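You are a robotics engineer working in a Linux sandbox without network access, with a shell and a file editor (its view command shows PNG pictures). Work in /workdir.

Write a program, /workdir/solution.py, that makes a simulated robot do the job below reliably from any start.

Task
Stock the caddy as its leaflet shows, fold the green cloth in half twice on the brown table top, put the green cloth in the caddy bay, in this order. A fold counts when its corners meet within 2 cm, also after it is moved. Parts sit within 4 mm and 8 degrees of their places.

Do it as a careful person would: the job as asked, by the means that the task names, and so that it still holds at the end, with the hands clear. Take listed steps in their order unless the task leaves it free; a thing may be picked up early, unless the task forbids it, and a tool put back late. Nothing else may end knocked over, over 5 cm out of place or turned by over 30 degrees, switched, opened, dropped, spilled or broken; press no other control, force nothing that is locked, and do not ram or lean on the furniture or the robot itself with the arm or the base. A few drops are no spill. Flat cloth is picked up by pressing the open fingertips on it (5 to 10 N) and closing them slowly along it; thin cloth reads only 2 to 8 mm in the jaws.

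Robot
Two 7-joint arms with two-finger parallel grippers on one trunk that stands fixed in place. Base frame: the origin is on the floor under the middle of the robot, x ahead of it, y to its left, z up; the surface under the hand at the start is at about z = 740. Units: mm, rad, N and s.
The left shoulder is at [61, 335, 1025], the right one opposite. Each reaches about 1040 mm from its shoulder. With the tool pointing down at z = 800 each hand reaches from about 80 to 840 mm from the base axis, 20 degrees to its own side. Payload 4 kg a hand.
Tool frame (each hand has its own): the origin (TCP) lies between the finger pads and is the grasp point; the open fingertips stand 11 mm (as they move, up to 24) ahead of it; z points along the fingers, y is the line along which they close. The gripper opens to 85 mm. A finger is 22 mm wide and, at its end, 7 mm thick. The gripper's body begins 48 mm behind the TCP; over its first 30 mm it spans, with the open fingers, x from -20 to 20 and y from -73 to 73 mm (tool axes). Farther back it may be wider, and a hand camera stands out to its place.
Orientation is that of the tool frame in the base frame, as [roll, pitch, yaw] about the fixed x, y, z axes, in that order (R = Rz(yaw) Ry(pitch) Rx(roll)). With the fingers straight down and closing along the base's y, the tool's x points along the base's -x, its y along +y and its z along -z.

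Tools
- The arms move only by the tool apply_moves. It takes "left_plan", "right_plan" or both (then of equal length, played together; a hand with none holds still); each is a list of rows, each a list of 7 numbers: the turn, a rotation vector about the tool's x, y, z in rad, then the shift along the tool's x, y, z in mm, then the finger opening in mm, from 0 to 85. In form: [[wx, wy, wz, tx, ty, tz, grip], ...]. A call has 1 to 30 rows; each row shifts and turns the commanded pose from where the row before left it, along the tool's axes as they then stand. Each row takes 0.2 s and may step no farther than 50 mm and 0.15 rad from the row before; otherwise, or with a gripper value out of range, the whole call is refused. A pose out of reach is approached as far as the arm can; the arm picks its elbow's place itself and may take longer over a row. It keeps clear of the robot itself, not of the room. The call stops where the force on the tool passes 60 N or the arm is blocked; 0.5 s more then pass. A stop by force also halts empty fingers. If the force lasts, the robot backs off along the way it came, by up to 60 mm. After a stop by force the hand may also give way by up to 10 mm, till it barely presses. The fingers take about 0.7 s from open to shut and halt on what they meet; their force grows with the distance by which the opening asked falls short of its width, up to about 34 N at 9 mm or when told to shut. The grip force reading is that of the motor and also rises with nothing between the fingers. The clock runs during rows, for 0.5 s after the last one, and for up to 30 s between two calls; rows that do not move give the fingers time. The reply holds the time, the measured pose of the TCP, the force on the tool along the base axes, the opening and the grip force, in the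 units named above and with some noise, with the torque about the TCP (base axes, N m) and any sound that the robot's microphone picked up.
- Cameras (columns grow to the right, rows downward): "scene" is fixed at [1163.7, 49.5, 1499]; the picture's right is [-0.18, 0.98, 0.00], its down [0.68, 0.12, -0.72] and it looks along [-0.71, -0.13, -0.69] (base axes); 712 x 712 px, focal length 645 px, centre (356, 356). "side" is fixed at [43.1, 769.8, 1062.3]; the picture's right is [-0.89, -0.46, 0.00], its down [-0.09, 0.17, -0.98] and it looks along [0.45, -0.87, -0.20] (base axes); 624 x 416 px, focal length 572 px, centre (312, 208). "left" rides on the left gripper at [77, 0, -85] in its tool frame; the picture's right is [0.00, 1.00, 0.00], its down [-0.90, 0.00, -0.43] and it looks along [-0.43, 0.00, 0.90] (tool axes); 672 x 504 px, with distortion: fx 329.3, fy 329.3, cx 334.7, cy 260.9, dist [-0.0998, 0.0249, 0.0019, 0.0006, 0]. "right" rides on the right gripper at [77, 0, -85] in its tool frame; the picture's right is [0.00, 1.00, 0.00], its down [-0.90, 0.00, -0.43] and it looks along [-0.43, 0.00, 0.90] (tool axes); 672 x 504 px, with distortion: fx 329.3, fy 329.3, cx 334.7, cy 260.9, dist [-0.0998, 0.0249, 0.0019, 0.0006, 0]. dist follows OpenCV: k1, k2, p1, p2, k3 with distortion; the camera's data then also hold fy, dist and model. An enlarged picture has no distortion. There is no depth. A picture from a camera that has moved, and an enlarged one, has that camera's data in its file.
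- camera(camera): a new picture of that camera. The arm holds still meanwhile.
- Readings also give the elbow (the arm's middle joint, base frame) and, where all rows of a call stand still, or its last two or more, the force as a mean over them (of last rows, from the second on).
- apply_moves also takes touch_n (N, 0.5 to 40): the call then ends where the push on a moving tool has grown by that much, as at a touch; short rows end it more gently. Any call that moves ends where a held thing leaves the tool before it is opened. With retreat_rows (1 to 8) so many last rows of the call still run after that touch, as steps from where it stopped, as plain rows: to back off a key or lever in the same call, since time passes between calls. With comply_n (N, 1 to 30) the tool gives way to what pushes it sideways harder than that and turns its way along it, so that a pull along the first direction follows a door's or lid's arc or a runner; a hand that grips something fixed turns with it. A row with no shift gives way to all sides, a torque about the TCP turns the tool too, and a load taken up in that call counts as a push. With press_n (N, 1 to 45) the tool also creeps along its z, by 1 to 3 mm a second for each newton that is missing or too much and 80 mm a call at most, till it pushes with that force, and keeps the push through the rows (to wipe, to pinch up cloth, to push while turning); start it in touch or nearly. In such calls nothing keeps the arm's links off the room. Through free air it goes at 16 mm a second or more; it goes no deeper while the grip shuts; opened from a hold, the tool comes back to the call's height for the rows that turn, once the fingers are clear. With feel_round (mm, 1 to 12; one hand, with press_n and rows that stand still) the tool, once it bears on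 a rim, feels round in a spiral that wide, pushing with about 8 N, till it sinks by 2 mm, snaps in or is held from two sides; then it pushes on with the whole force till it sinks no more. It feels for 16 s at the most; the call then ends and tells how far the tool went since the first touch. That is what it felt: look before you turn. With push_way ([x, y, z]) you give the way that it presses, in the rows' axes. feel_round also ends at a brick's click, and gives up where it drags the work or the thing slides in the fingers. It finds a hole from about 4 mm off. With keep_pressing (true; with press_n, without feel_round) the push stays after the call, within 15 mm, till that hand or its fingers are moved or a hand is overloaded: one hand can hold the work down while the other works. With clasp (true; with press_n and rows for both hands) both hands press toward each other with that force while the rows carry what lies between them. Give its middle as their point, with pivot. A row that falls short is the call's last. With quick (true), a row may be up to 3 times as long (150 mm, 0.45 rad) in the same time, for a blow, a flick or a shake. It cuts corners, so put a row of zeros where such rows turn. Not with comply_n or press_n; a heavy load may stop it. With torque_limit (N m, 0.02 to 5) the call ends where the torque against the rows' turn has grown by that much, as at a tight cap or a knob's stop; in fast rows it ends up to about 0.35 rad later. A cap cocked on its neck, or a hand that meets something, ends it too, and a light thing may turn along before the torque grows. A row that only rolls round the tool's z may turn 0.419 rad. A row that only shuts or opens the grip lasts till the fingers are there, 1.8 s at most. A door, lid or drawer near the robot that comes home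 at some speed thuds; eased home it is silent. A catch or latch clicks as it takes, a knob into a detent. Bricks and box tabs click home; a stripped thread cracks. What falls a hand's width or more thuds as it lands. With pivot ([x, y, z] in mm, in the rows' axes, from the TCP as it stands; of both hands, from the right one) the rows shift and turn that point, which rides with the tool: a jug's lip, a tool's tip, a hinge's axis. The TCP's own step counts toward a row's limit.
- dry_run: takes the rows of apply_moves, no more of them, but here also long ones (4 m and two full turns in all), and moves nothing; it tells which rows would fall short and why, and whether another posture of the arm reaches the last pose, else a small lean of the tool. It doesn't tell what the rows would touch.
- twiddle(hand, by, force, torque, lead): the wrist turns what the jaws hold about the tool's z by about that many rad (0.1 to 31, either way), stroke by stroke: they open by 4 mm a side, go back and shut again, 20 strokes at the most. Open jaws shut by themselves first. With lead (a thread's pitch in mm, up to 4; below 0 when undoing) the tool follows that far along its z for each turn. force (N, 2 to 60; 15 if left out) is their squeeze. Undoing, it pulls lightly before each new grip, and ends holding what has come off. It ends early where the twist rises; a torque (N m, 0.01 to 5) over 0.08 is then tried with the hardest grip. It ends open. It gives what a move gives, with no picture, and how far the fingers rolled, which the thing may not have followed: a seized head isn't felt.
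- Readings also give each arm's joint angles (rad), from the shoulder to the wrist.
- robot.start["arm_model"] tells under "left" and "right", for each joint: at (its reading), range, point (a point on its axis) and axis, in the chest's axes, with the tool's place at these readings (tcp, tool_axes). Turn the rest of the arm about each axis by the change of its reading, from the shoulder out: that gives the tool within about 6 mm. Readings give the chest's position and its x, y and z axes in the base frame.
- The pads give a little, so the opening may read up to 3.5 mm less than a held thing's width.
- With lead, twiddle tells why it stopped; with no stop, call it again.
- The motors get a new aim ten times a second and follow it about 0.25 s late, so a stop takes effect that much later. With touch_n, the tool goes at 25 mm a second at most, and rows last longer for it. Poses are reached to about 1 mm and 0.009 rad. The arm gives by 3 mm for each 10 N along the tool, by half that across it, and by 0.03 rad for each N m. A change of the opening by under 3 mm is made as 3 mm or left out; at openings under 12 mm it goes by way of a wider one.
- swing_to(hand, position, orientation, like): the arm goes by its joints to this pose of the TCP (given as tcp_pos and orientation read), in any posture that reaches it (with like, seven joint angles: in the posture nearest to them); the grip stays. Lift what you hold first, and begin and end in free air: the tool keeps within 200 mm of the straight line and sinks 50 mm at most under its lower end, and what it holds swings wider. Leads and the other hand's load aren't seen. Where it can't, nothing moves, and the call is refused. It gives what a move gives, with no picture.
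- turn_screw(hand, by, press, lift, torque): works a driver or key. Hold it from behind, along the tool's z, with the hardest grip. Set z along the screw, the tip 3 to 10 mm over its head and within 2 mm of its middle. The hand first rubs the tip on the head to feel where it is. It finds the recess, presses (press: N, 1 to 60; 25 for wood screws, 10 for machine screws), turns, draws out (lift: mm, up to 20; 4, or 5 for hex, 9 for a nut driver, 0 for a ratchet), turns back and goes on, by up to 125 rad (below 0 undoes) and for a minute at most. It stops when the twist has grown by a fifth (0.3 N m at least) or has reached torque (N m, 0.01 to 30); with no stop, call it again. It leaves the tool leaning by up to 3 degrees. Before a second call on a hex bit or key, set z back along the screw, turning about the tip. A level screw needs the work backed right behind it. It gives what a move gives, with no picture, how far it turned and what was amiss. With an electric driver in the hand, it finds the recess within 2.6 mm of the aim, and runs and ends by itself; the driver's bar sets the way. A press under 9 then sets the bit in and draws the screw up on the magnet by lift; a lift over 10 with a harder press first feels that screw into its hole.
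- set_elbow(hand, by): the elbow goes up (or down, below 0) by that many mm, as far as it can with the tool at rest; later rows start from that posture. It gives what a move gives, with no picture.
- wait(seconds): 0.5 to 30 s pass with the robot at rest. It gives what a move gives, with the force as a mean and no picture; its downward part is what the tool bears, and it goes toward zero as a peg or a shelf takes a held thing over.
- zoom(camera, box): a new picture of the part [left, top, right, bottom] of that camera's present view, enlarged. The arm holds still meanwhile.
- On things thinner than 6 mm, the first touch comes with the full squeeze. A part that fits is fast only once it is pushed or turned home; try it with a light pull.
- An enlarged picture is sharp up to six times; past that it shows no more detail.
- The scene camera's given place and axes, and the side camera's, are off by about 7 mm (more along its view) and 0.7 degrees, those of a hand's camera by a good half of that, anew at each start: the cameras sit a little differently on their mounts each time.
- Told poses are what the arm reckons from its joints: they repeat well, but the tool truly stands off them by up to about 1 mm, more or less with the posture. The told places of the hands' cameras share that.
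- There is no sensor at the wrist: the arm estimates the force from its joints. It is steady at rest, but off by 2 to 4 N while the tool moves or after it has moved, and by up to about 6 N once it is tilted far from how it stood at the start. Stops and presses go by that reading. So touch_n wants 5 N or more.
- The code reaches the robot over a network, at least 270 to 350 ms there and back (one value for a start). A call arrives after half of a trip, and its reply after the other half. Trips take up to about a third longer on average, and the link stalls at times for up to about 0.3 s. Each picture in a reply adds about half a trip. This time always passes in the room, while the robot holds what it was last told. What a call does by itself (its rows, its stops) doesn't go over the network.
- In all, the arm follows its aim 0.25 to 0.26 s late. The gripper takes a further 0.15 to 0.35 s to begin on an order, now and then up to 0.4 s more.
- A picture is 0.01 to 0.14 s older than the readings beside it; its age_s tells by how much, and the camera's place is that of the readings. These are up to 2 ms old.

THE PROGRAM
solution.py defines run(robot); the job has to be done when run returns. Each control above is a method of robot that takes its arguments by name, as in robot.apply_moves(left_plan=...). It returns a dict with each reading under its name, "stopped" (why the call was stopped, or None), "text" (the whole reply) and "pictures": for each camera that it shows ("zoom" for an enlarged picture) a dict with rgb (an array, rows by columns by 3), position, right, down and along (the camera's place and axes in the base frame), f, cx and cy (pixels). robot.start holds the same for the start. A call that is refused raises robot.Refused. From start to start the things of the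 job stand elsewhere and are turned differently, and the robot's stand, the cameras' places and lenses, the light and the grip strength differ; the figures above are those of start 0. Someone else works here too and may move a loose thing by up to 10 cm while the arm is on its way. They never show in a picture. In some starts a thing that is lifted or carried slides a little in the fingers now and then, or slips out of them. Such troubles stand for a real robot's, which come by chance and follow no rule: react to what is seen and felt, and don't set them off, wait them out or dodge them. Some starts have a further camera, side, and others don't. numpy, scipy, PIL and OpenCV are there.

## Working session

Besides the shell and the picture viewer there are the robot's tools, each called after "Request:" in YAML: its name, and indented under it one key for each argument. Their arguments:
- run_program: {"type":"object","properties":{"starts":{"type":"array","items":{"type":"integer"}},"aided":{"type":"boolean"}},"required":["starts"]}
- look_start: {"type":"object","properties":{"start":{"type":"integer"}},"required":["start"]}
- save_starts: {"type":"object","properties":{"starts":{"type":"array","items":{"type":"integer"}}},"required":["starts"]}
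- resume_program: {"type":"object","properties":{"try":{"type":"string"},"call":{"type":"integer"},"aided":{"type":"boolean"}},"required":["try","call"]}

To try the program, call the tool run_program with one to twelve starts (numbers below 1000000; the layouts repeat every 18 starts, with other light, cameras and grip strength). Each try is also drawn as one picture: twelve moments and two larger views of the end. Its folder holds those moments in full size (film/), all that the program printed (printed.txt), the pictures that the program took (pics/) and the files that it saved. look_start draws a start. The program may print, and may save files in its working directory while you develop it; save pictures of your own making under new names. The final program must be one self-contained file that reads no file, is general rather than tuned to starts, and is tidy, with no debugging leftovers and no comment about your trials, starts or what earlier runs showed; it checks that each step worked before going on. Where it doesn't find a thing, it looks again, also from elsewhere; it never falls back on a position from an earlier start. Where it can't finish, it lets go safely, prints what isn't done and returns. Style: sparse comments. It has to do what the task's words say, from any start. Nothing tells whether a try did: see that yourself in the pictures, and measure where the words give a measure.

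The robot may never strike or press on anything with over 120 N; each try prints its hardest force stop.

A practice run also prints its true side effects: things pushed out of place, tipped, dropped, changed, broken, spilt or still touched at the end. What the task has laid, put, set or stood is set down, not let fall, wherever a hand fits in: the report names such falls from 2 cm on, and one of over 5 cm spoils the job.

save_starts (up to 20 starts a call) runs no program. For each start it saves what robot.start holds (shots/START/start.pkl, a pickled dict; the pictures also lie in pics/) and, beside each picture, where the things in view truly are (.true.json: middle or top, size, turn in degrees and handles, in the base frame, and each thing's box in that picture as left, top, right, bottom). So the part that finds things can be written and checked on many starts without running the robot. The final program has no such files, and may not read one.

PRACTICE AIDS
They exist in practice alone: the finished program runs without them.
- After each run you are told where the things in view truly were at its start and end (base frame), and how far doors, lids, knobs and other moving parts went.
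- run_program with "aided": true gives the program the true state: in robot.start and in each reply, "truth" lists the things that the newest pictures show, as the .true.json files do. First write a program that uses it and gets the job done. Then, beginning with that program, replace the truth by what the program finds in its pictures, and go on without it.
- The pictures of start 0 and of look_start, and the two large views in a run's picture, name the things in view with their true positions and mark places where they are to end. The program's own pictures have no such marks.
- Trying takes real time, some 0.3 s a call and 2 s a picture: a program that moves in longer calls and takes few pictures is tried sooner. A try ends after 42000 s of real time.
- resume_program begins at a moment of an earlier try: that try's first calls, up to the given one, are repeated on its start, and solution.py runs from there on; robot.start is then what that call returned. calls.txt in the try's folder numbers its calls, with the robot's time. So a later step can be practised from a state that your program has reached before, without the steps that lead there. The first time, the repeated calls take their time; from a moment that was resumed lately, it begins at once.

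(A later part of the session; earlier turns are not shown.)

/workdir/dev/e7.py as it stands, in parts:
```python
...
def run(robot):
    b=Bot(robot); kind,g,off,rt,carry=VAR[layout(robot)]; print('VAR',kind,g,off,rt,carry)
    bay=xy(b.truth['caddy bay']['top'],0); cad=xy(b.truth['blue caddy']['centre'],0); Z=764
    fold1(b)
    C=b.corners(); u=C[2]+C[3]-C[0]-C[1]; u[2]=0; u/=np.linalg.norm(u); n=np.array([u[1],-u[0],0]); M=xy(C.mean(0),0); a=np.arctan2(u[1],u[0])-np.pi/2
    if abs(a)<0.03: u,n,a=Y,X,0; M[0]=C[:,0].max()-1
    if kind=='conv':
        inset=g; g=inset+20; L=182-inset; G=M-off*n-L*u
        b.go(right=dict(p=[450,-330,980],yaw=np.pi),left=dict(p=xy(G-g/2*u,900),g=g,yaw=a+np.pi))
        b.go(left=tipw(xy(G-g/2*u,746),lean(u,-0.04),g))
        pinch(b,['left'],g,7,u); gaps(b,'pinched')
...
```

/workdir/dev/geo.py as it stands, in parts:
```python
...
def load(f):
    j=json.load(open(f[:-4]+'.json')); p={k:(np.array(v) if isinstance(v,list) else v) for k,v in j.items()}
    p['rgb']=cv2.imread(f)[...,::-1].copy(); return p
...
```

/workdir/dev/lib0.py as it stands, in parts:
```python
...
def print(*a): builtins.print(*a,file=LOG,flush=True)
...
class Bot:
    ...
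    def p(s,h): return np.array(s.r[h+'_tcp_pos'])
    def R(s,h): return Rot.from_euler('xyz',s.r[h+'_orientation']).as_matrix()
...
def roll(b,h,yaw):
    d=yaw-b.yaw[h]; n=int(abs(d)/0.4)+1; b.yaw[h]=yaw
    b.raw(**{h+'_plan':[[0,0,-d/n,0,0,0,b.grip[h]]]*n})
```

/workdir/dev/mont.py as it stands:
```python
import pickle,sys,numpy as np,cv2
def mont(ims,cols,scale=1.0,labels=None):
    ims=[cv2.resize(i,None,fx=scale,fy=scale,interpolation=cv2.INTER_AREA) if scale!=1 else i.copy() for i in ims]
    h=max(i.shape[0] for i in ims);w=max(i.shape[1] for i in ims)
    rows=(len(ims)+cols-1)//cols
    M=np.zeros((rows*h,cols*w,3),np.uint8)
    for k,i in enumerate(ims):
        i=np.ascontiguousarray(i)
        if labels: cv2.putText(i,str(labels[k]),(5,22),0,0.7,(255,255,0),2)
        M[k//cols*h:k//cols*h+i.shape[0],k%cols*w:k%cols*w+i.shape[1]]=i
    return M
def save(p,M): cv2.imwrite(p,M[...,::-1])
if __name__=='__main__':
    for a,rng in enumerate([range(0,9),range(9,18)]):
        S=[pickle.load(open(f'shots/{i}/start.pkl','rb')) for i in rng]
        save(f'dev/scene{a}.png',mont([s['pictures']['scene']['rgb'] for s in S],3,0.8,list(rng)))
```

View /workdir/dev/a.png

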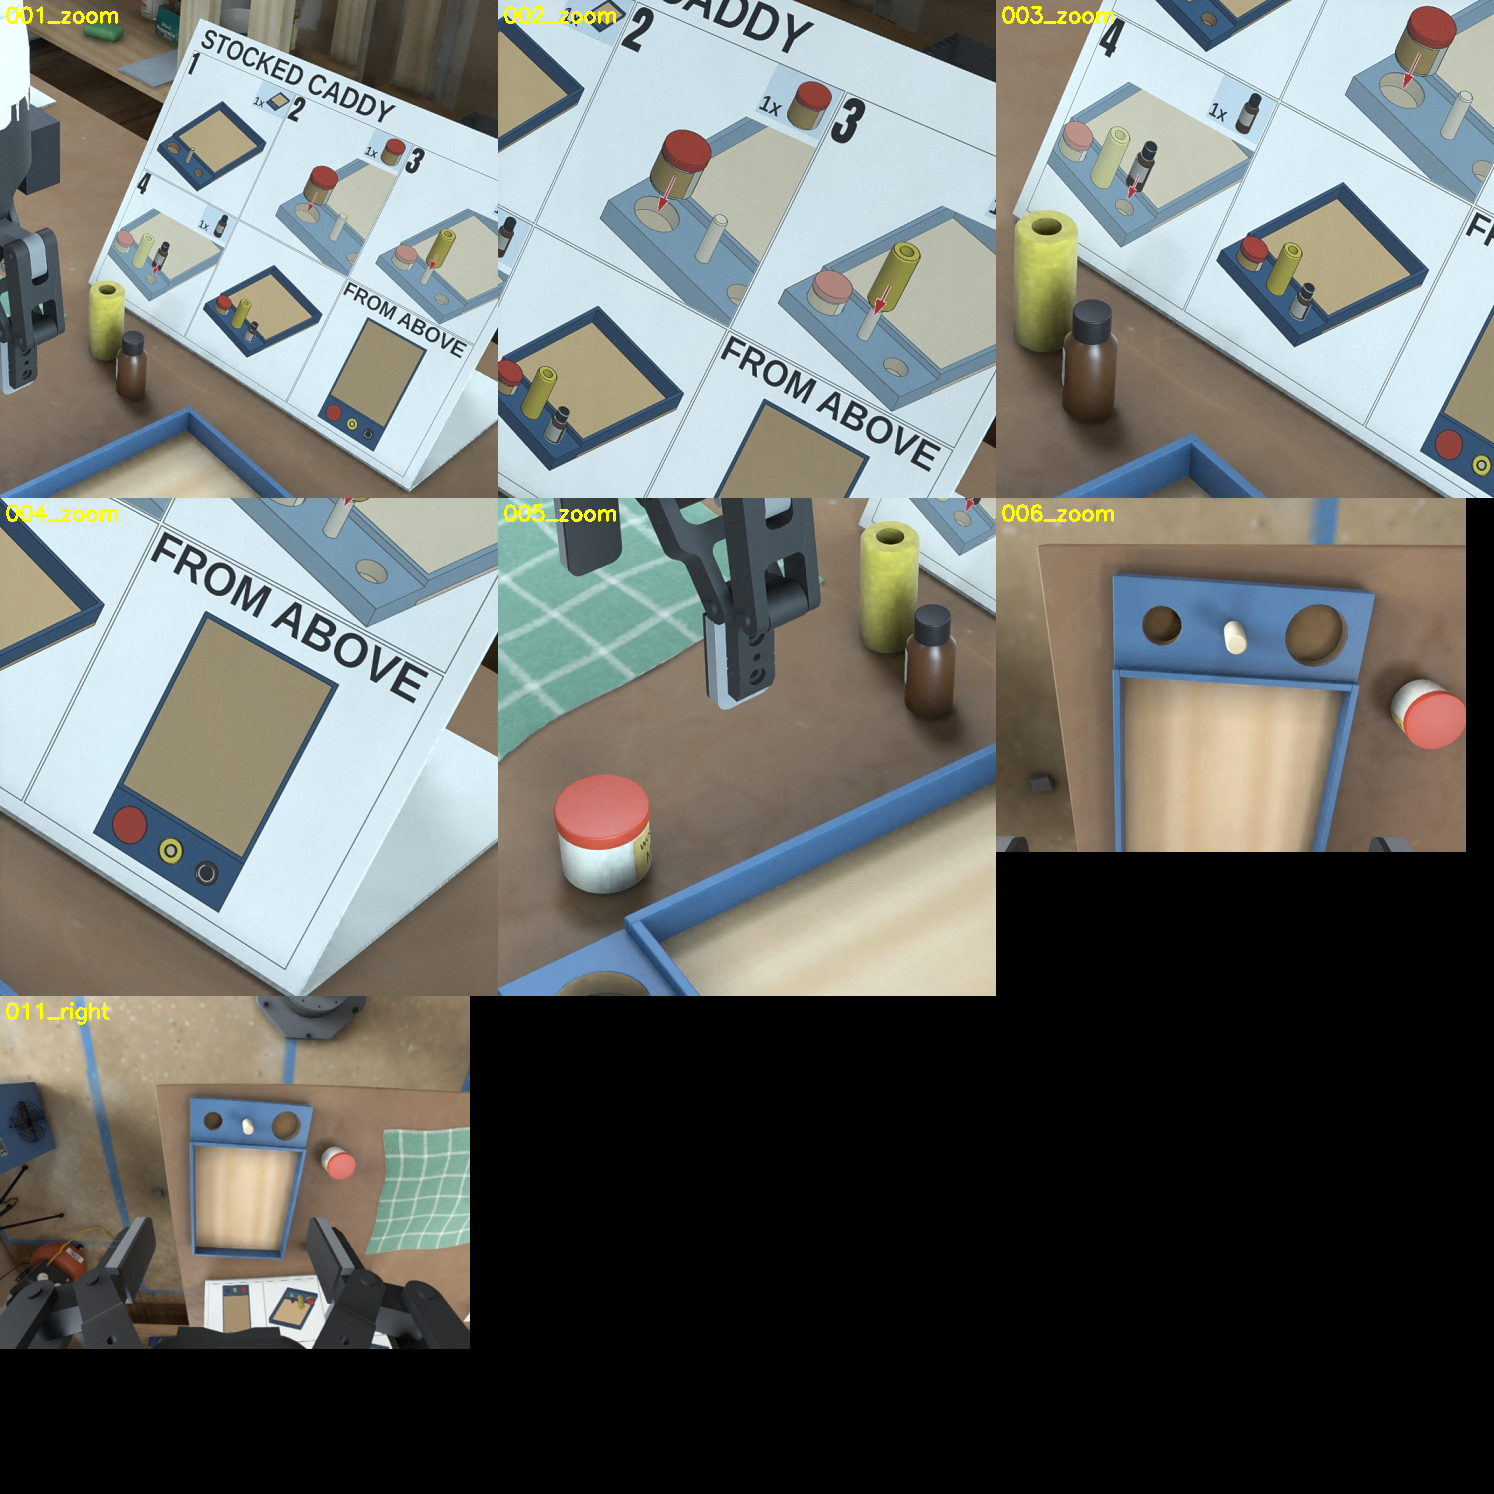

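```bash
cd /workdir
for f in 000_right 001_zoom 006_zoom 011_right; do cat runs/002_start16/pics/$f.json | tr -d '\n '; echo; done; python3 -c "
import pickle
s=pickle.load(open('shots/3/start.pkl','rb'))
print({k:(v if k!='rgb' else v.shape) for k,v in s['pictures']['right'].items()}); print(s['right_tcp_pos'],s['right_orientation']); print(s.keys())
print(s['arm_model']['right']['range'])
import cv2;print(cv2.imread('runs/002_start16/pics/006_zoom.png').shape,cv2.imread('runs/002_start16/pics/001_zoom.png').shape)"
```

```text
{"position":[362.4,-320.8,1148.3],"right":[0.001,1.0,0.0011],"down":[0.9022,-0.0013,0.4313],"along":[0.4313,0.0006,-0.9022],"f":329.3,"cx":334.7,"cy":260.9,"fy":329.3,"dist":[-0.0998,0.0249,0.0019,0.0006,0],"model":"radial","age_s":0.033}
{"position":[171.0,-742.2,1438.7],"right":[0.787,-0.617,0.0],"down":[-0.387,-0.4936,-0.7788],"along":[0.4806,0.6129,-0.6272],"f":1589.4,"cx":122.5,"cy":506.7,"age_s":0.017}
{"position":[362.3,-320.9,1148.3],"right":[0.001,1.0,0.0011],"down":[0.9022,-0.0013,0.4313],"along":[0.4313,0.0006,-0.9022],"f":704.3,"cx":300.7,"cy":363.6,"age_s":0.046}
{"position":[362.4,-321.0,1138.5],"right":[0.0004,1.0,0.0013],"down":[0.9021,-0.001,0.4314],"along":[0.4314,0.001,-0.9021],"f":329.3,"cx":334.7,"cy":260.9,"fy":329.3,"dist":[-0.0998,0.0249,0.0019,0.0006,0],"model":"radial","age_s":0.017}
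{'position': array([ 498.6, -394.8, 1083.7]), 'right': array([5.e-04, 1.e+00, 7.e-04]), 'down': array([ 9.022e-01, -8.000e-04,  4.314e-01]), 'along': array([ 4.314e-01,  4.000e-04, -9.022e-01]), 'f': 329.3, 'cx': 334.7, 'cy': 260.9, 'fy': 329.3, 'dist': array([-0.0998,  0.0249,  0.0019,  0.0006,  0.    ]), 'model': 'radial', 'age_s': 0.037, 'rgb': (504, 672, 3)}
[576.1, -394.7, 998.7] [-3.141, 0.0, -3.141]
dict_keys(['stopped', 'text', 'time_s', 'left_tcp_pos', 'left_orientation', 'left_contact_force', 'left_moment', 'left_grip_width', 'left_finger_force', 'left_joint angles', 'left_elbow', 'right_tcp_pos', 'right_orientation', 'right_contact_force', 'right_moment', 'right_grip_width', 'right_finger_force', 'right_joint angles', 'right_elbow', 'chest position', 'chest axes', 'pictures', 'arm_model'])
[[-3.05433, 3.05433], [-2.19911, 2.19911], [-3.05433, 3.05433], [0.03491, 2.53073], [-3.05433, 3.05433], [-2.04204, 2.04204], [-3.05433, 3.05433]]
(506, 672, 3) (712, 712, 3)
```

```bash
mkdir -p /workdir/src; cd /workdir; cat > src/a_head.py <<'E'
"""Stocks the caddy, folds the green cloth twice and lays it in the caddy's bay."""
import cv2
import numpy as np
from scipy.optimize import least_squares
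from scipy.spatial.transform import Rotation

X, Y, Z = np.eye(3)
TABLE = 740.0
HANDS = ('left', 'right')


class Failed(Exception):
    pass


def at(p, z):
    return np.array([p[0], p[1], z], float)


def unit(v):
    return v / np.linalg.norm(v)


def dist(p, q):
    return float(np.hypot(p[0] - q[0], p[1] - q[1]))


def heading(angle):
    return np.array([np.cos(angle), np.sin(angle), 0.0])


def angle_of(v):
    return float(np.arctan2(v[1], v[0]))


def wrap(angle, period=2 * np.pi):
    return (angle + period / 2) % period - period / 2


def rotation(vector):
    return cv2.Rodrigues(np.array(vector, float))[0]


def ring(n):
    a = np.arange(n) * 2 * np.pi / n
    return np.c_[np.cos(a), np.sin(a), 0 * a]


def tip_reach(grip):
    """How far the fingertips stand ahead of the TCP at this opening."""
    return float(np.interp(grip, [0, 15, 30, 40, 50, 55, 71, 85], [24, 23.9, 23.3, 22.1, 20.6, 19.8, 15.8, 11]))


E
cat > src/b_view.py <<'E'
# ---------------------------------------------------------------- pictures

class View:
    """A picture with its camera. `mount` is the camera's shift and turn from its told place."""

    def __init__(self, picture, mount=None, grip=None):
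        self.rgb = picture['rgb'].astype(np.float32)
        self.told = np.array(picture['position'], float)
        self.axes = np.array([picture['right'], picture['down'], picture['along']], float).T
        self.focal = np.array([picture['f'], picture.get('fy', picture['f'])], float)
        self.centre = np.array([picture['cx'], picture['cy']], float)
        self.lens = np.array(picture.get('dist', np.zeros(5)), float)
        self.mount = np.zeros(6) if mount is None else mount
        self.grip = grip

    def pose(self, mount=None):
        mount = self.mount if mount is None else mount
        return self.told + self.axes @ mount[:3], self.axes @ rotation(mount[3:])

    @property
    def eye(self):
        return self.pose()[0]

    def local(self, points):
        eye, axes = self.pose()
        return (np.asarray(points, float) - eye) @ axes

    def project(self, points):
        d = self.local(points)
        depth = np.maximum(d[..., 2], 1.0)
        x, y = d[..., 0] / depth, d[..., 1] / depth
        k1, k2, p1, p2, k3 = self.lens
        r = np.minimum(x * x + y * y, 3.0)
        k = 1 + r * (k1 + r * (k2 + r * k3))
        x, y = x * k + 2 * p1 * x * y + p2 * (r + 2 * x * x), y * k + p1 * (r + 2 * y * y) + 2 * p2 * x * y
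        return np.stack([x, y], -1) * self.focal + self.centre

    def sample(self, points, image=None):
        """The picture's values at a two-dimensional array of points."""
        uv = np.clip(self.project(points) - 0.5, -9, 9999).astype(np.float32)
        return cv2.remap(self.rgb if image is None else image, uv, None, cv2.INTER_LINEAR,
                         borderMode=cv2.BORDER_REPLICATE)

    def shows(self, points):
        """Which points lie in the picture and not behind the hand's own fingers."""
        uv = self.project(points)
        seen = np.all((uv > 2) & (uv < np.array(self.rgb.shape[1::-1]) - 2), -1)
        if self.grip is not None:
            d = self.local(points)
            inward = np.maximum(0.902 * d[..., 1] + 0.431 * d[..., 2], 1e-6)
            for gap in (64, 90):
                y = np.abs(d[..., 0]) * gap / inward
                z = (0.902 * d[..., 2] - 0.431 * d[..., 1]) * gap / inward - 85
                outer = self.grip / 2 + np.interp(z, [-45, -10, 10], [48, 30, 19])
                seen &= ~((z < tip_reach(self.grip) + 4) & (y > self.grip / 2 - 5) & (y < outer) | (z < -38))
        return seen

    def lift(self, local, z, mount=None):
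        """Where the rays through points in the camera's frame meet the height z."""
        eye, axes = self.pose(mount)
        rays = local @ axes.T
        return eye + rays * ((z - eye[2]) / rays[..., 2])[..., None]

    def edges(self, points, normals, image, reach, least):
        """Finds along each normal where `image` falls most steeply; gives the hits and which are sound."""
        steps = np.linspace(-reach, reach, 41)
        line = points[:, None] + steps[:, None] * normals[:, None]
        values = cv2.GaussianBlur(self.sample(line, image), (9, 1), 1.6)
        fall = values[:, :-2] - values[:, 2:]
        best = np.clip(np.argmax(fall, 1), 1, 37)
        rows = np.arange(len(points))
        before, peak, after = (fall[rows, best + k] for k in (-1, 0, 1))
        nudge = np.clip((after - before) / (2 * np.maximum(2 * peak - before - after, 1e-6)), -1, 1)
        hits = points + ((best + nudge - 19) * reach / 20)[:, None] * normals
        drop = values[rows, np.maximum(best - 7, 0)] - values[rows, np.minimum(best + 9, 40)]
        return hits, (drop > least) & (best > 1) & (best < 37) & self.shows(hits)


def grid(low, high, pitch, z):
    """Points of a level grid, indexed [x, y]."""
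    x, y = np.meshgrid(np.arange(low[0], high[0], pitch), np.arange(low[1], high[1], pitch), indexing='ij')
    return np.stack([x, y, np.full(x.shape, float(z))], -1)


E
cat > dev/data.py <<'E'
import json,glob,pickle,numpy as np,cv2,sys,os
np.set_printoptions(precision=2,suppress=True,linewidth=200)
sys.path.insert(0,'/workdir/dev')
from mont import mont,save
def src(*names):
    g={}
    for f in sorted(glob.glob('/workdir/src/[a-y]_*.py')):
        if not names or os.path.basename(f)[0] in names: exec(compile(open(f).read(),f,'exec'),g)
    return g
def truth(i):
    T={}
    for f in sorted(glob.glob(f'/workdir/shots/{i}/pics/*.true.json')):
        for t in json.load(open(f))['things']: T[t['name']]=t
    return T
def start(i): return pickle.load(open(f'/workdir/shots/{i}/start.pkl','rb'))
def load(f):
    j=json.load(open(f[:-4]+'.json')); p={k:(np.array(v) if isinstance(v,list) else v) for k,v in j.items()}
    p['rgb']=cv2.imread(f)[...,::-1].copy(); return p
E
cat > dev/t1.py <<'E'
from data import *
globals().update(src())
# geometry: zw wall top, zb block top, uL,vL,rL, uS,vS,rS, half width, inner half width, block end, bay start, bay end, outer end
G0=np.array([774,767,-127.5,60,24.5,-127.5,-60,15.5,100,94,-162.5,-86.5,156.5,162.5])
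def model(G):
    zw,zb,uL,vL,rL,uS,vS,rS,hw,iw,u0,u1,u2,u3=G; E=[]
    def side(a,b,n,top,bot):
        for t in np.linspace(0,1,14): E.append([*(np.array(a)*(1-t)+np.array(b)*t),*n,top,bot])
    for s in (1,-1):
        side((-75,s*hw),(150,s*hw),(0,s),zw,746); side((-155,s*hw),(-105,s*hw),(0,s),zb,746); side((-65,s*iw),(135,s*iw),(0,-s),zw,746)
    side((u0,-85),(u0,85),(-1,0),zb,746); side((u3,-85),(u3,85),(1,0),zw,746); side((u1,-70),(u1,70),(1,0),zw,746); side((u2,-70),(u2,70),(-1,0),zw,746)
    for u,v,r in ((uL,vL,rL),(uS,vS,rS)):
        for n in ring(28): E.append([u+r*n[0],v+r*n[1],-n[0],-n[1],zb,zb])
    return np.array(E)
def world(G,c,view):
    E=model(G); R=rotation([0,0,c[2]]); P=np.c_[E[:,:2],0*E[:,0]]@R.T+at(c,0); N=np.c_[E[:,2:4],0*E[:,0]]@R.T
    P[:,2]=np.where(((view.told-P)*N).sum(1)>0,E[:,5],E[:,4]); return P,N
V=[];C=[];TC=[]
for i in range(18):
    T=truth(i); c=T['blue caddy']; a=np.radians(c['yaw']+90); TC.append([*c['centre'][:2],a])
    S=start(i)
    for cam in ('right','scene'):
        V.append((i,View(S['pictures'][cam],grip=85 if cam=='right' else None),cam))
TC=np.array(TC); G=G0.copy()
x=np.r_[G0,TC.ravel(),np.zeros(6*len(V))]
from scipy.sparse import lil_matrix
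for reach in (14,8,4,3):
    G=x[:14]; C=x[14:68].reshape(-1,3); M=x[68:].reshape(-1,6); O=[]
    for (i,v,cam),m in zip(V,M):
        v.mount=m; P,N=world(G,C[i],v); b=v.rgb[...,2]-v.rgb[...,0]
        H,ok=v.edges(P,N,b,reach*(1 if cam=='right' else 1.5),25); O.append((v.local(H[ok]),ok))
    def res(x):
        G=x[:14]; C=x[14:68].reshape(-1,3); M=x[68:].reshape(-1,6); R=[]
        for (i,v,cam),m,(L,ok) in zip(V,M,O):
            P,N=world(G,C[i],v); R.append(((v.lift(L,P[ok,2],m)-P[ok])*N[ok]).sum(1)*(1 if cam=='right' else .5))
            R.append(m/np.repeat([2.3,0.004] if cam=='right' else [4,0.007],3)*0.5)
        R.append(((C-TC)/[.3,.3,.005]*.5).ravel()); R.append((G-G0)*.01); R.append([(G[8]-100)*5,(G[13]-G[10]-325)*3])
        return np.concatenate(R)
    n=len(res(x)); A=lil_matrix((n,len(x)),dtype=int); k=0
    for j,((i,v,cam),(L,ok)) in enumerate(zip(V,O)):
        e=k+len(L)+6; A[k:e,:14]=1; A[k:e,14+3*i:17+3*i]=1; A[k:e,68+6*j:74+6*j]=1; k=e
    for j in range(54): A[k+j,14+j]=1
    A[k+54:,:14]=1
    r=least_squares(res,x,jac_sparsity=A,loss='soft_l1',f_scale=.5,x_scale='jac',max_nfev=25); x=r.x
    print(reach,np.median(abs(r.fun)),x[:14])
print(x[68:].reshape(-1,6)[::2]*[1,1,1,57,57,57]); print((x[14:68].reshape(-1,3)-TC)*[1,1,57])
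E
cd dev; time python3 t1.py
```

```text
14 0.25089544057173047 [ 770.6   763.07 -127.84   59.76   23.61 -127.71  -61.65   14.68   99.66   94.86 -162.85  -87.17  156.6   161.03]
8 0.19679505757849822 [ 770.27  762.74 -128.71   59.82   24.05 -128.62  -61.77   15.17   99.8    94.9  -163.86  -88.02  155.83  160.48]
4 0.20606659291308813 [ 769.99  762.4  -128.7    59.87   24.09 -128.66  -61.83   15.22   99.89   94.72 -163.97  -87.97  155.96  160.83]
3 0.2145015484230442 [ 769.79  762.07 -128.25   59.92   24.09 -128.24  -61.79   15.21   99.88   94.6  -163.55  -87.5   156.28  161.32]
[[  2.14  -1.68   4.92  -0.19  -0.09   0.33]
 [  0.81   0.4    3.06  -0.2    0.03   0.02]
 [  0.72  -2.94   3.64  -0.08   0.15  -0.11]
 [  0.61   2.64  12.62   0.03  -0.04   0.07]
 [  3.02  -2.49   0.52  -0.07   0.13  -0.15]
 [ -4.23   2.66   2.43  -0.26   0.03   0.17]
 [  4.27   0.18 -10.57   0.21   0.05   0.21]
 [ -2.07  -4.51   0.81  -0.29  -0.04   0.15]
 [ -0.72   0.15 -16.22  -0.15   0.03  -0.09]
 [  1.43  -1.25   4.87   0.38   0.27   0.05]
 [  0.08   3.71   2.27  -0.16  -0.02   0.1 ]
 [  0.36   3.17  -6.11  -0.15   0.09   0.04]
 [  7.15  -1.88  -2.09  -0.29   0.15   0.09]
 [ -0.43  -0.    -0.49  -0.01  -0.02  -0.12]
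 [ -0.13   1.98   3.77  -0.08   0.49  -0.04]
 [ -0.25  -5.94  -4.09  -0.16  -0.05  -0.08]
 [  1.92  -2.39  -5.06  -0.17   0.32   0.15]
 [ -2.46  -1.07  -1.21   0.22   0.5    0.09]]
[[ 0.02 -0.03  0.46]
 [-0.02 -0.01  0.09]
 [ 0.01 -0.   -0.28]
 [-0.03 -0.01 -0.18]
 [ 0.01 -0.02  0.06]
 [-0.02  0.03  0.14]
 [ 0.01 -0.04  0.38]
 [ 0.02  0.03  0.23]
 [ 0.02  0.   -0.08]
 [ 0.   -0.02  0.1 ]
 [-0.05  0.01  0.29]
 [-0.02 -0.02  0.24]
 [ 0.04 -0.04  0.25]
 [-0.02  0.03 -0.09]
 [-0.02 -0.   -0.06]
 [ 0.05 -0.01 -0.06]
 [ 0.03 -0.01  0.08]
 [ 0.03  0.01 -0.13]]
real	1m0.981s
user	1m0.401s
sys	0m0.340s
```

```bash
cd /workdir/dev
cat > t2.py <<'E'
from data import *
globals().update(src())
I=[];L=[]
for i in range(18):
    T=truth(i); S=start(i)
    for n in ('filler tub','roller sleeve','stain bottle'):
        best=None
        for cam in ('right','left'):
            v=View(S['pictures'][cam],grip=85); P=np.array([T[n]['centre']])
            if v.shows(P)[0] and v.shows(P+25*Z)[0]:
                d=v.local(P)[0]; 
                if best is None or np.linalg.norm(d)<best[0]: best=(np.linalg.norm(d),v,cam)
        im=np.zeros((110,110,3),np.uint8)
        if best:
            u=best[1].project(P)[0]; im=cv2.getRectSubPix(S['pictures'][best[2]]['rgb'],(110,110),(float(u[0]),float(u[1])))
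        I.append(im); L.append(f'{i}' if n[0]=='f' else '')
save('a.png',mont(I,9,1.4,L))
E
python3 t2.py
```

```text
(no output)
```

View /workdir/dev/a.png

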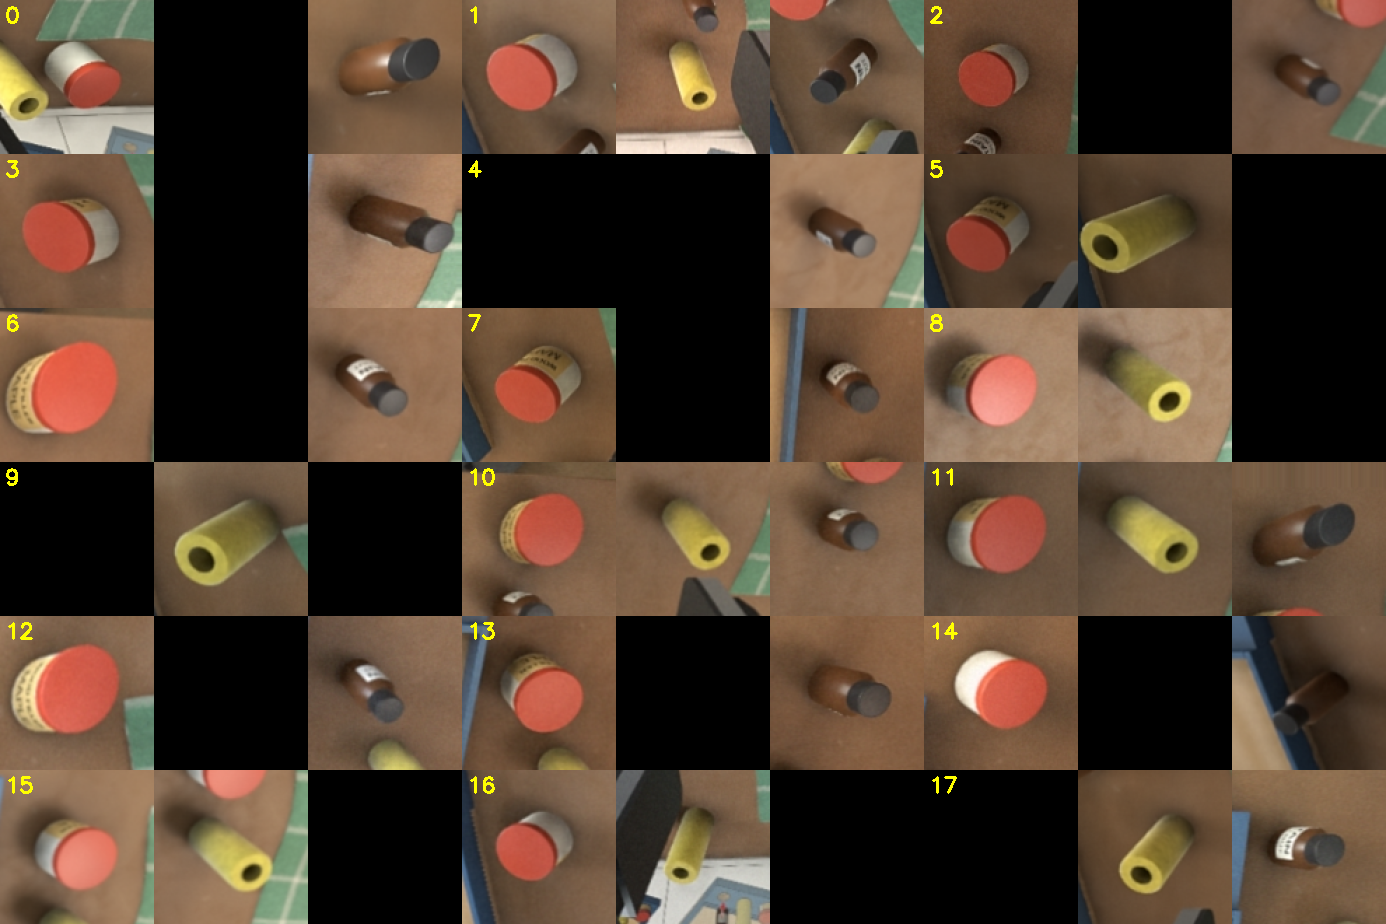

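Request:
save_starts:
  starts: [18,19,20,21,22,23,24,25,26,27,28,29,30,31,32,33,34,35]

```text
shots/18: start.pkl, pics/000_scene.true.json, pics/000_right.true.json, pics/000_left.true.json, pics/000_side.true.json
shots/19: start.pkl, pics/000_scene.true.json, pics/000_right.true.json, pics/000_left.true.json, pics/000_side.true.json
shots/20: start.pkl, pics/000_scene.true.json, pics/000_right.true.json, pics/000_left.true.json, pics/000_side.true.json
shots/21: start.pkl, pics/000_scene.true.json, pics/000_right.true.json, pics/000_left.true.json, pics/000_side.true.json
shots/22: start.pkl, pics/000_scene.true.json, pics/000_right.true.json, pics/000_left.true.json, pics/000_side.true.json
shots/23: start.pkl, pics/000_scene.true.json, pics/000_right.true.json, pics/000_left.true.json, pics/000_side.true.json
shots/24: start.pkl, pics/000_scene.true.json, pics/000_right.true.json, pics/000_left.true.json, pics/000_side.true.json
shots/25: start.pkl, pics/000_scene.true.json, pics/000_right.true.json, pics/000_left.true.json, pics/000_side.true.json
shots/26: start.pkl, pics/000_scene.true.json, pics/000_right.true.json, pics/000_left.true.json, pics/000_side.true.json
shots/27: start.pkl, pics/000_scene.true.json, pics/000_right.true.json, pics/000_left.true.json, pics/000_side.true.json
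shots/28: start.pkl, pics/000_scene.true.json, pics/000_right.true.json, pics/000_left.true.json, pics/000_side.true.json
shots/29: start.pkl, pics/000_scene.true.json, pics/000_right.true.json, pics/000_left.true.json, pics/000_side.true.json
shots/30: start.pkl, pics/000_scene.true.json, pics/000_right.true.json, pics/000_left.true.json, pics/000_side.true.json
shots/31: start.pkl, pics/000_scene.true.json, pics/000_right.true.json, pics/000_left.true.json, pics/000_side.true.json
shots/32: start.pkl, pics/000_scene.true.json, pics/000_right.true.json, pics/000_left.true.json, pics/000_side.true.json
shots/33: start.pkl, pics/000_scene.true.json, pics/000_right.true.json, pics/000_left.true.json, pics/000_side.true.json
shots/34: start.pkl, pics/000_scene.true.json, pics/000_right.true.json, pics/000_left.true.json, pics/000_side.true.json
shots/35: start.pkl, pics/000_scene.true.json, pics/000_right.true.json, pics/000_left.true.json, pics/000_side.true.json
```

```bash
cd /workdir/dev; cat > t3.py <<'E'
from data import *
globals().update(src())
import collections
D=collections.defaultdict(list)
for i in range(36):
    T=truth(i); S=start(i); c=T['blue caddy']; R=rotation([0,0,np.radians(c['yaw']+90)])
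    cad=lambda u,v,z: at(c['centre'],0)+R@[u,v,z]
    pts={'lid':at(T['filler tub']['centre'],782)+10*ring(8),'sleeve':at(T['roller sleeve']['centre'],775)+4*ring(8),'cap':at(T['stain bottle']['centre'],802)+2*ring(8),
         'blue':np.array([cad(-128+a,b,762) for a in (-22,22) for b in (-30,20,-85)]),'wood':np.array([cad(a,b,746) for a in (0,80) for b in (-30,30)]),
         'cloth':at(T['green cloth']['centre'],741)+np.r_[100*ring(20),60*ring(20)],'table':np.array([cad(a,b,740) for a in range(-140,150,10) for b in (140,160,180)])}
    for cam in ('right','left'):
        v=View(S['pictures'][cam],grip=85); o={}
        for n,P in pts.items():
            ok=v.shows(P)
            if ok.mean()>.7: k=np.median(v.sample(P[ok][None])[0],0)+4; o[n]=np.array([np.log(k[0]/k[1]),np.log(k[2]/k[1]),np.log(k[1])])
        for n in o: D[n].append(np.r_[o[n],o[n]-o['table'] if 'table' in o else [np.nan]*3])
for n,a in D.items():
    a=np.array(a); print(n,len(a)); print('  ',np.nanpercentile(a,[0,10,50,90,100],axis=0).T.round(2).tolist())
print([ (i,[int(x) for x in truth(i)['blue caddy']['centre'][:2]],truth(i)['blue caddy']['size']) for i in (0,18,1,19)])
E
python3 t3.py
```

```text
lid 57
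   [[0.53, 0.6, 0.79, 0.84, 0.89], [-0.32, -0.27, -0.22, -0.14, -0.05], [4.16, 4.35, 4.53, 4.71, 4.94], [0.34, 0.36, 0.49, 0.55, 0.59], [0.01, 0.03, 0.08, 0.13, 0.19], [-0.24, -0.13, 0.04, 0.2, 0.29]]
cap 47
   [[-0.05, -0.02, 0.03, 0.11, 0.21], [-0.16, -0.1, -0.04, 0.01, 0.08], [3.53, 3.79, 4.19, 4.59, 4.86], [-0.31, -0.27, -0.23, -0.14, -0.06], [0.14, 0.19, 0.25, 0.29, 0.35], [-1.03, -0.49, -0.25, -0.02, 0.27]]
blue 41
   [[-0.36, -0.33, -0.28, -0.23, -0.19], [0.15, 0.19, 0.23, 0.26, 0.29], [4.3, 4.54, 4.71, 4.84, 5.06], [-0.6, -0.56, -0.53, -0.44, -0.39], [0.45, 0.46, 0.49, 0.51, 0.55], [-0.3, -0.05, 0.19, 0.36, 0.42]]
wood 64
   [[0.1, 0.14, 0.18, 0.22, 0.26], [-0.37, -0.32, -0.28, -0.25, -0.21], [4.9, 5.05, 5.19, 5.32, 5.37], [-0.14, -0.11, -0.08, -0.04, 0.03], [-0.06, -0.04, -0.01, 0.04, 0.08], [0.28, 0.51, 0.67, 0.8, 0.92]]
table 52
   [[0.16, 0.2, 0.25, 0.33, 0.36], [-0.4, -0.34, -0.28, -0.23, -0.17], [4.18, 4.35, 4.52, 4.81, 4.9], [0.0, 0.0, 0.0, 0.0, 0.0], [0.0, 0.0, 0.0, 0.0, 0.0], [0.0, 0.0, 0.0, 0.0, 0.0]]
cloth 44
   [[-0.35, -0.31, -0.28, -0.19, -0.14], [-0.31, -0.26, -0.22, -0.17, -0.14], [4.68, 4.81, 5.0, 5.17, 5.3], [-0.63, -0.61, -0.54, -0.44, -0.44], [0.02, 0.04, 0.08, 0.12, 0.13], [0.37, 0.43, 0.5, 0.66, 0.72]]
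sleeve 38
   [[0.03, 0.06, 0.11, 0.17, 0.21], [-0.92, -0.85, -0.78, -0.63, -0.04], [4.2, 4.51, 4.94, 5.36, 5.5], [-0.22, -0.18, -0.15, -0.11, -0.08], [-0.56, -0.54, -0.48, -0.35, 0.23], [-0.69, 0.03, 0.47, 0.88, 1.11]]
[(0, [570, -308], [200.0, 325.0, 67.0]), (18, [570, -308], [200.0, 325.0, 67.0]), (1, [617, -214], [200.0, 325.0, 67.0]), (19, [617, -213], [200.0, 325.0, 67.0])]
```

```bash
cd /workdir; head -12 runs/010_start0/log.txt | cut -c1-220; head -8 runs/010_start3/log.txt | cut -c1-220; head -14 runs/010_start0/calls.txt | cut -c1-150; grep -h swing runs/00[3-5]*/log.txt runs/00[3-5]*/printed.txt | head -8| cut -c1-220; cd dev; python3 - <<'E'
from data import *
for i in range(18):
    c=np.array(truth(i)['green cloth']['own_corners']); S=start(i)
    print(i,np.linalg.norm(c-np.roll(c,-1,0),axis=1).round(),np.linalg.norm(c[:2]-c[2:],axis=1).round(),c[:,2], S['left_joint angles'],S['right_joint angles'])
E
```

```text
VAR lift 70 0 0.2 crease
swing left 14.2 [0.13, 0.47, 0.0, 1.4, 0.0, 1.28, -1.68] [0.152, 0.469, 0.024, 1.395, -0.01, 1.283, -1.676] None
swing right 19.2 [0.42, 0.55, 0.0, 1.25, 0.0, 1.33, -2.02] [0.435, 0.552, 0.021, 1.255, -0.014, 1.335, -2.005] None
pinch left t 31.8 [547.8 262.4 765.3] F [-0.2, -0.5, 5.9] w 1.9 33.5
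pinch right t 31.8 [541.1 -31.1 766. ] F [1.9, -1.1, 6.9] w 2.7 5.6
fold1 [[535, -73, 741], [536, -62, 742], [536, 301, 743], [537, 293, 743]] [ 11   8 366 363 374 355] 756.0 0.53 t 43.4 wall 424
pinch left t 59.7 [463.6 114.3 766.2] F [0.1, 1.1, 7.2] w 4.2 6.8
pinched [[532, -54, 741], [538, -26, 743], [534, 272, 743], [536, 266, 743]] [ 29   6 320 298 326 292] 775.0 0.44 t 59.7 wall 633
top [[532, -23, 746], [525, -40, 781], [519, 16, 750], [531, -2, 758]] [40 23 24 64 41 45] 945.0 0.09 t 62.9 wall 699
down [[541, 27, 741], [549, 68, 744], [528, 43, 741], [535, 45, 741]] [42  7 19 33 21 27] 779.0 0.27 t 67.3 wall 786
fold2 [[541, 27, 741], [550, 66, 744], [528, 43, 741], [535, 45, 741]] [40  7 19 32 21 26] 776.0 0.28 t 71.6 wall 850
len 188.0 wid 167.0
VAR lift 70 0 0.6 open
swing left 11.1 [0.07, 0.46, 0.0, 1.41, 0.0, 1.27, -1.67] [0.089, 0.463, 0.026, 1.401, -0.014, 1.281, -1.656] None
swing right 13.8 [0.46, 0.61, 0.0, 1.15, -0.0, 1.38, -2.01] [0.476, 0.609, 0.017, 1.154, -0.01, 1.375, -2.009] None
pinch left t 27.6 [547.7 291.9 765.8] F [-1.9, 0.9, 7.0] w 4.0 3.6
pinch right t 27.6 [552.8  -2.1 765.3] F [-1.7, -0.1, 7.8] w 2.9 4.6
fold1 [[585, -41, 741], [586, -31, 742], [585, 333, 744], [586, 325, 743]] [ 10   8 366 364 374 356] 757.0 0.53 t 39.1 wall 431
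pinch left t 57.4 [512.8 146.8 766.5] F [-0.8, 1.8, 7.2] w 4.0 10.9
pinched [[583, -21, 741], [587, 8, 743], [587, 301, 744], [587, 298, 743]] [ 29   3 319 293 322 290] 778.0 0.43 t 57.4 wall 653
1 4.9 s apply_moves
2 9.4 s apply_moves
3 14.2 s swing_to
4 19.2 s swing_to
5 21.4 s apply_moves
6 22.8 s apply_moves
7 31.8 s apply_moves
8 34.1 s apply_moves
9 39.2 s apply_moves
10 41.0 s apply_moves
11 43.4 s apply_moves
12 46.8 s apply_moves
13 48.5 s apply_moves
14 49.9 s apply_moves
0 [305. 365. 305. 365.] [481. 471.] [741. 741. 741. 741.] [0.11, 0.34, -0.517, 1.489, 0.169, 1.358, 2.503] [-0.716, 0.686, -1.229, 1.456, 0.646, 1.447, 2.625]
1 [261. 348. 304. 364.] [469. 438.] [741. 741. 742. 741.] [-0.031, 0.497, -0.567, 1.414, 0.269, 1.307, 2.59] [-0.063, 0.335, -0.735, 1.421, 0.223, 1.47, 2.475]
2 [305. 364. 305. 364.] [481. 470.] [741. 741. 741. 741.] [0.332, 0.387, -0.358, 1.264, 0.133, 1.513, 2.47] [0.586, 0.497, 1.161, 1.433, -0.454, 1.503, -2.583]
3 [305. 364. 304. 365.] [481. 470.] [741. 741. 741. 741.] [-0.082, 0.546, -0.719, 1.36, 0.356, 1.367, 2.501] [0.45, 0.726, 1.143, 1.312, -0.653, 1.496, -2.512]
4 [304. 365. 305. 365.] [481. 470.] [741. 741. 741. 741.] [0.3, 0.38, -0.382, 1.288, 0.14, 1.499, 2.473] [0.599, 0.403, 1.258, 1.567, -0.386, 1.45, -2.459]
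5 [305. 365. 305. 364.] [481. 470.] [741. 741. 741. 741.] [-0.175, 0.515, -0.737, 1.477, 0.353, 1.283, 2.545] [-0.51, 0.532, -1.194, 1.393, 0.492, 1.539, 2.494]
6 [305. 364. 304. 364.] [480. 469.] [741. 741. 741. 741.] [0.689, 0.375, -0.124, 1.578, 0.049, 1.19, 2.32] [0.607, 0.541, 1.133, 1.616, -0.503, 1.309, -2.536]
7 [305. 364. 304. 365.] [480. 470.] [741. 741. 741. 741.] [-0.232, 0.497, -0.738, 1.555, 0.349, 1.223, 2.576] [-0.405, 0.564, -1.093, 1.44, 0.497, 1.436, 2.454]
8 [305. 365. 305. 365.] [481. 470.] [741. 741. 741. 741.] [0.3, 0.384, -0.377, 1.323, 0.138, 1.464, 2.473] [0.518, 0.454, 0.922, 1.524, -0.367, 1.346, -2.705]
9 [305. 365. 305. 365.] [480. 470.] [741. 741. 741. 741.] [0.377, 0.49, -0.354, 1.456, 0.175, 1.227, 2.389] [-0.883, 0.642, -1.587, 1.602, 0.644, 1.555, 2.423]
10 [305. 365. 305. 365.] [482. 470.] [741. 741. 741. 741.] [0.33, 0.407, -0.379, 1.295, 0.148, 1.466, 2.445] [-0.721, 0.606, -1.436, 1.52, 0.6, 1.534, 2.431]
11 [305. 364. 305. 365.] [481. 470.] [741. 741. 741. 741.] [0.852, 0.358, 0.051, 1.293, -0.012, 1.491, 2.337] [0.44, 0.632, 1.121, 1.405, -0.564, 1.45, -2.475]
12 [304. 364. 305. 365.] [480. 470.] [741. 741. 741. 741.] [0.173, 0.602, -0.524, 1.192, 0.291, 1.422, 2.478] [-0.606, 0.686, -1.134, 1.421, 0.621, 1.421, 2.613]
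13 [305. 365. 305. 365.] [481. 470.] [741. 741. 741. 741.] [0.686, 0.326, -0.101, 1.513, 0.033, 1.304, 2.349] [0.686, 0.637, 1.311, 1.58, -0.621, 1.408, -2.463]
14 [305. 365. 305. 365.] [481. 470.] [741. 741. 741. 741.] [-0.056, 0.497, -0.6, 1.407, 0.281, 1.323, 2.585] [-0.641, 0.499, -1.021, 1.611, 0.44, 1.281, 2.688]
15 [304. 364. 303. 365.] [480. 469.] [741. 741. 741. 741.] [-0.171, 0.335, -0.853, 1.429, 0.25, 1.489, 2.464] [-0.763, 0.67, -1.501, 1.604, 0.67, 1.501, 2.368]
16 [305. 364. 304. 363.] [480. 468.] [741. 741. 741. 741.] [0.34, 0.407, -0.335, 1.391, 0.134, 1.365, 2.461] [-0.899, 0.625, -1.588, 1.585, 0.625, 1.569, 2.445]
17 [305. 365. 305. 364.] [481. 470.] [741. 741. 741. 741.] [0.504, 0.394, -0.419, 1.482, 0.162, 1.3, 2.201] [0.536, 0.431, 1.11, 1.562, -0.389, 1.389, -2.532]
```

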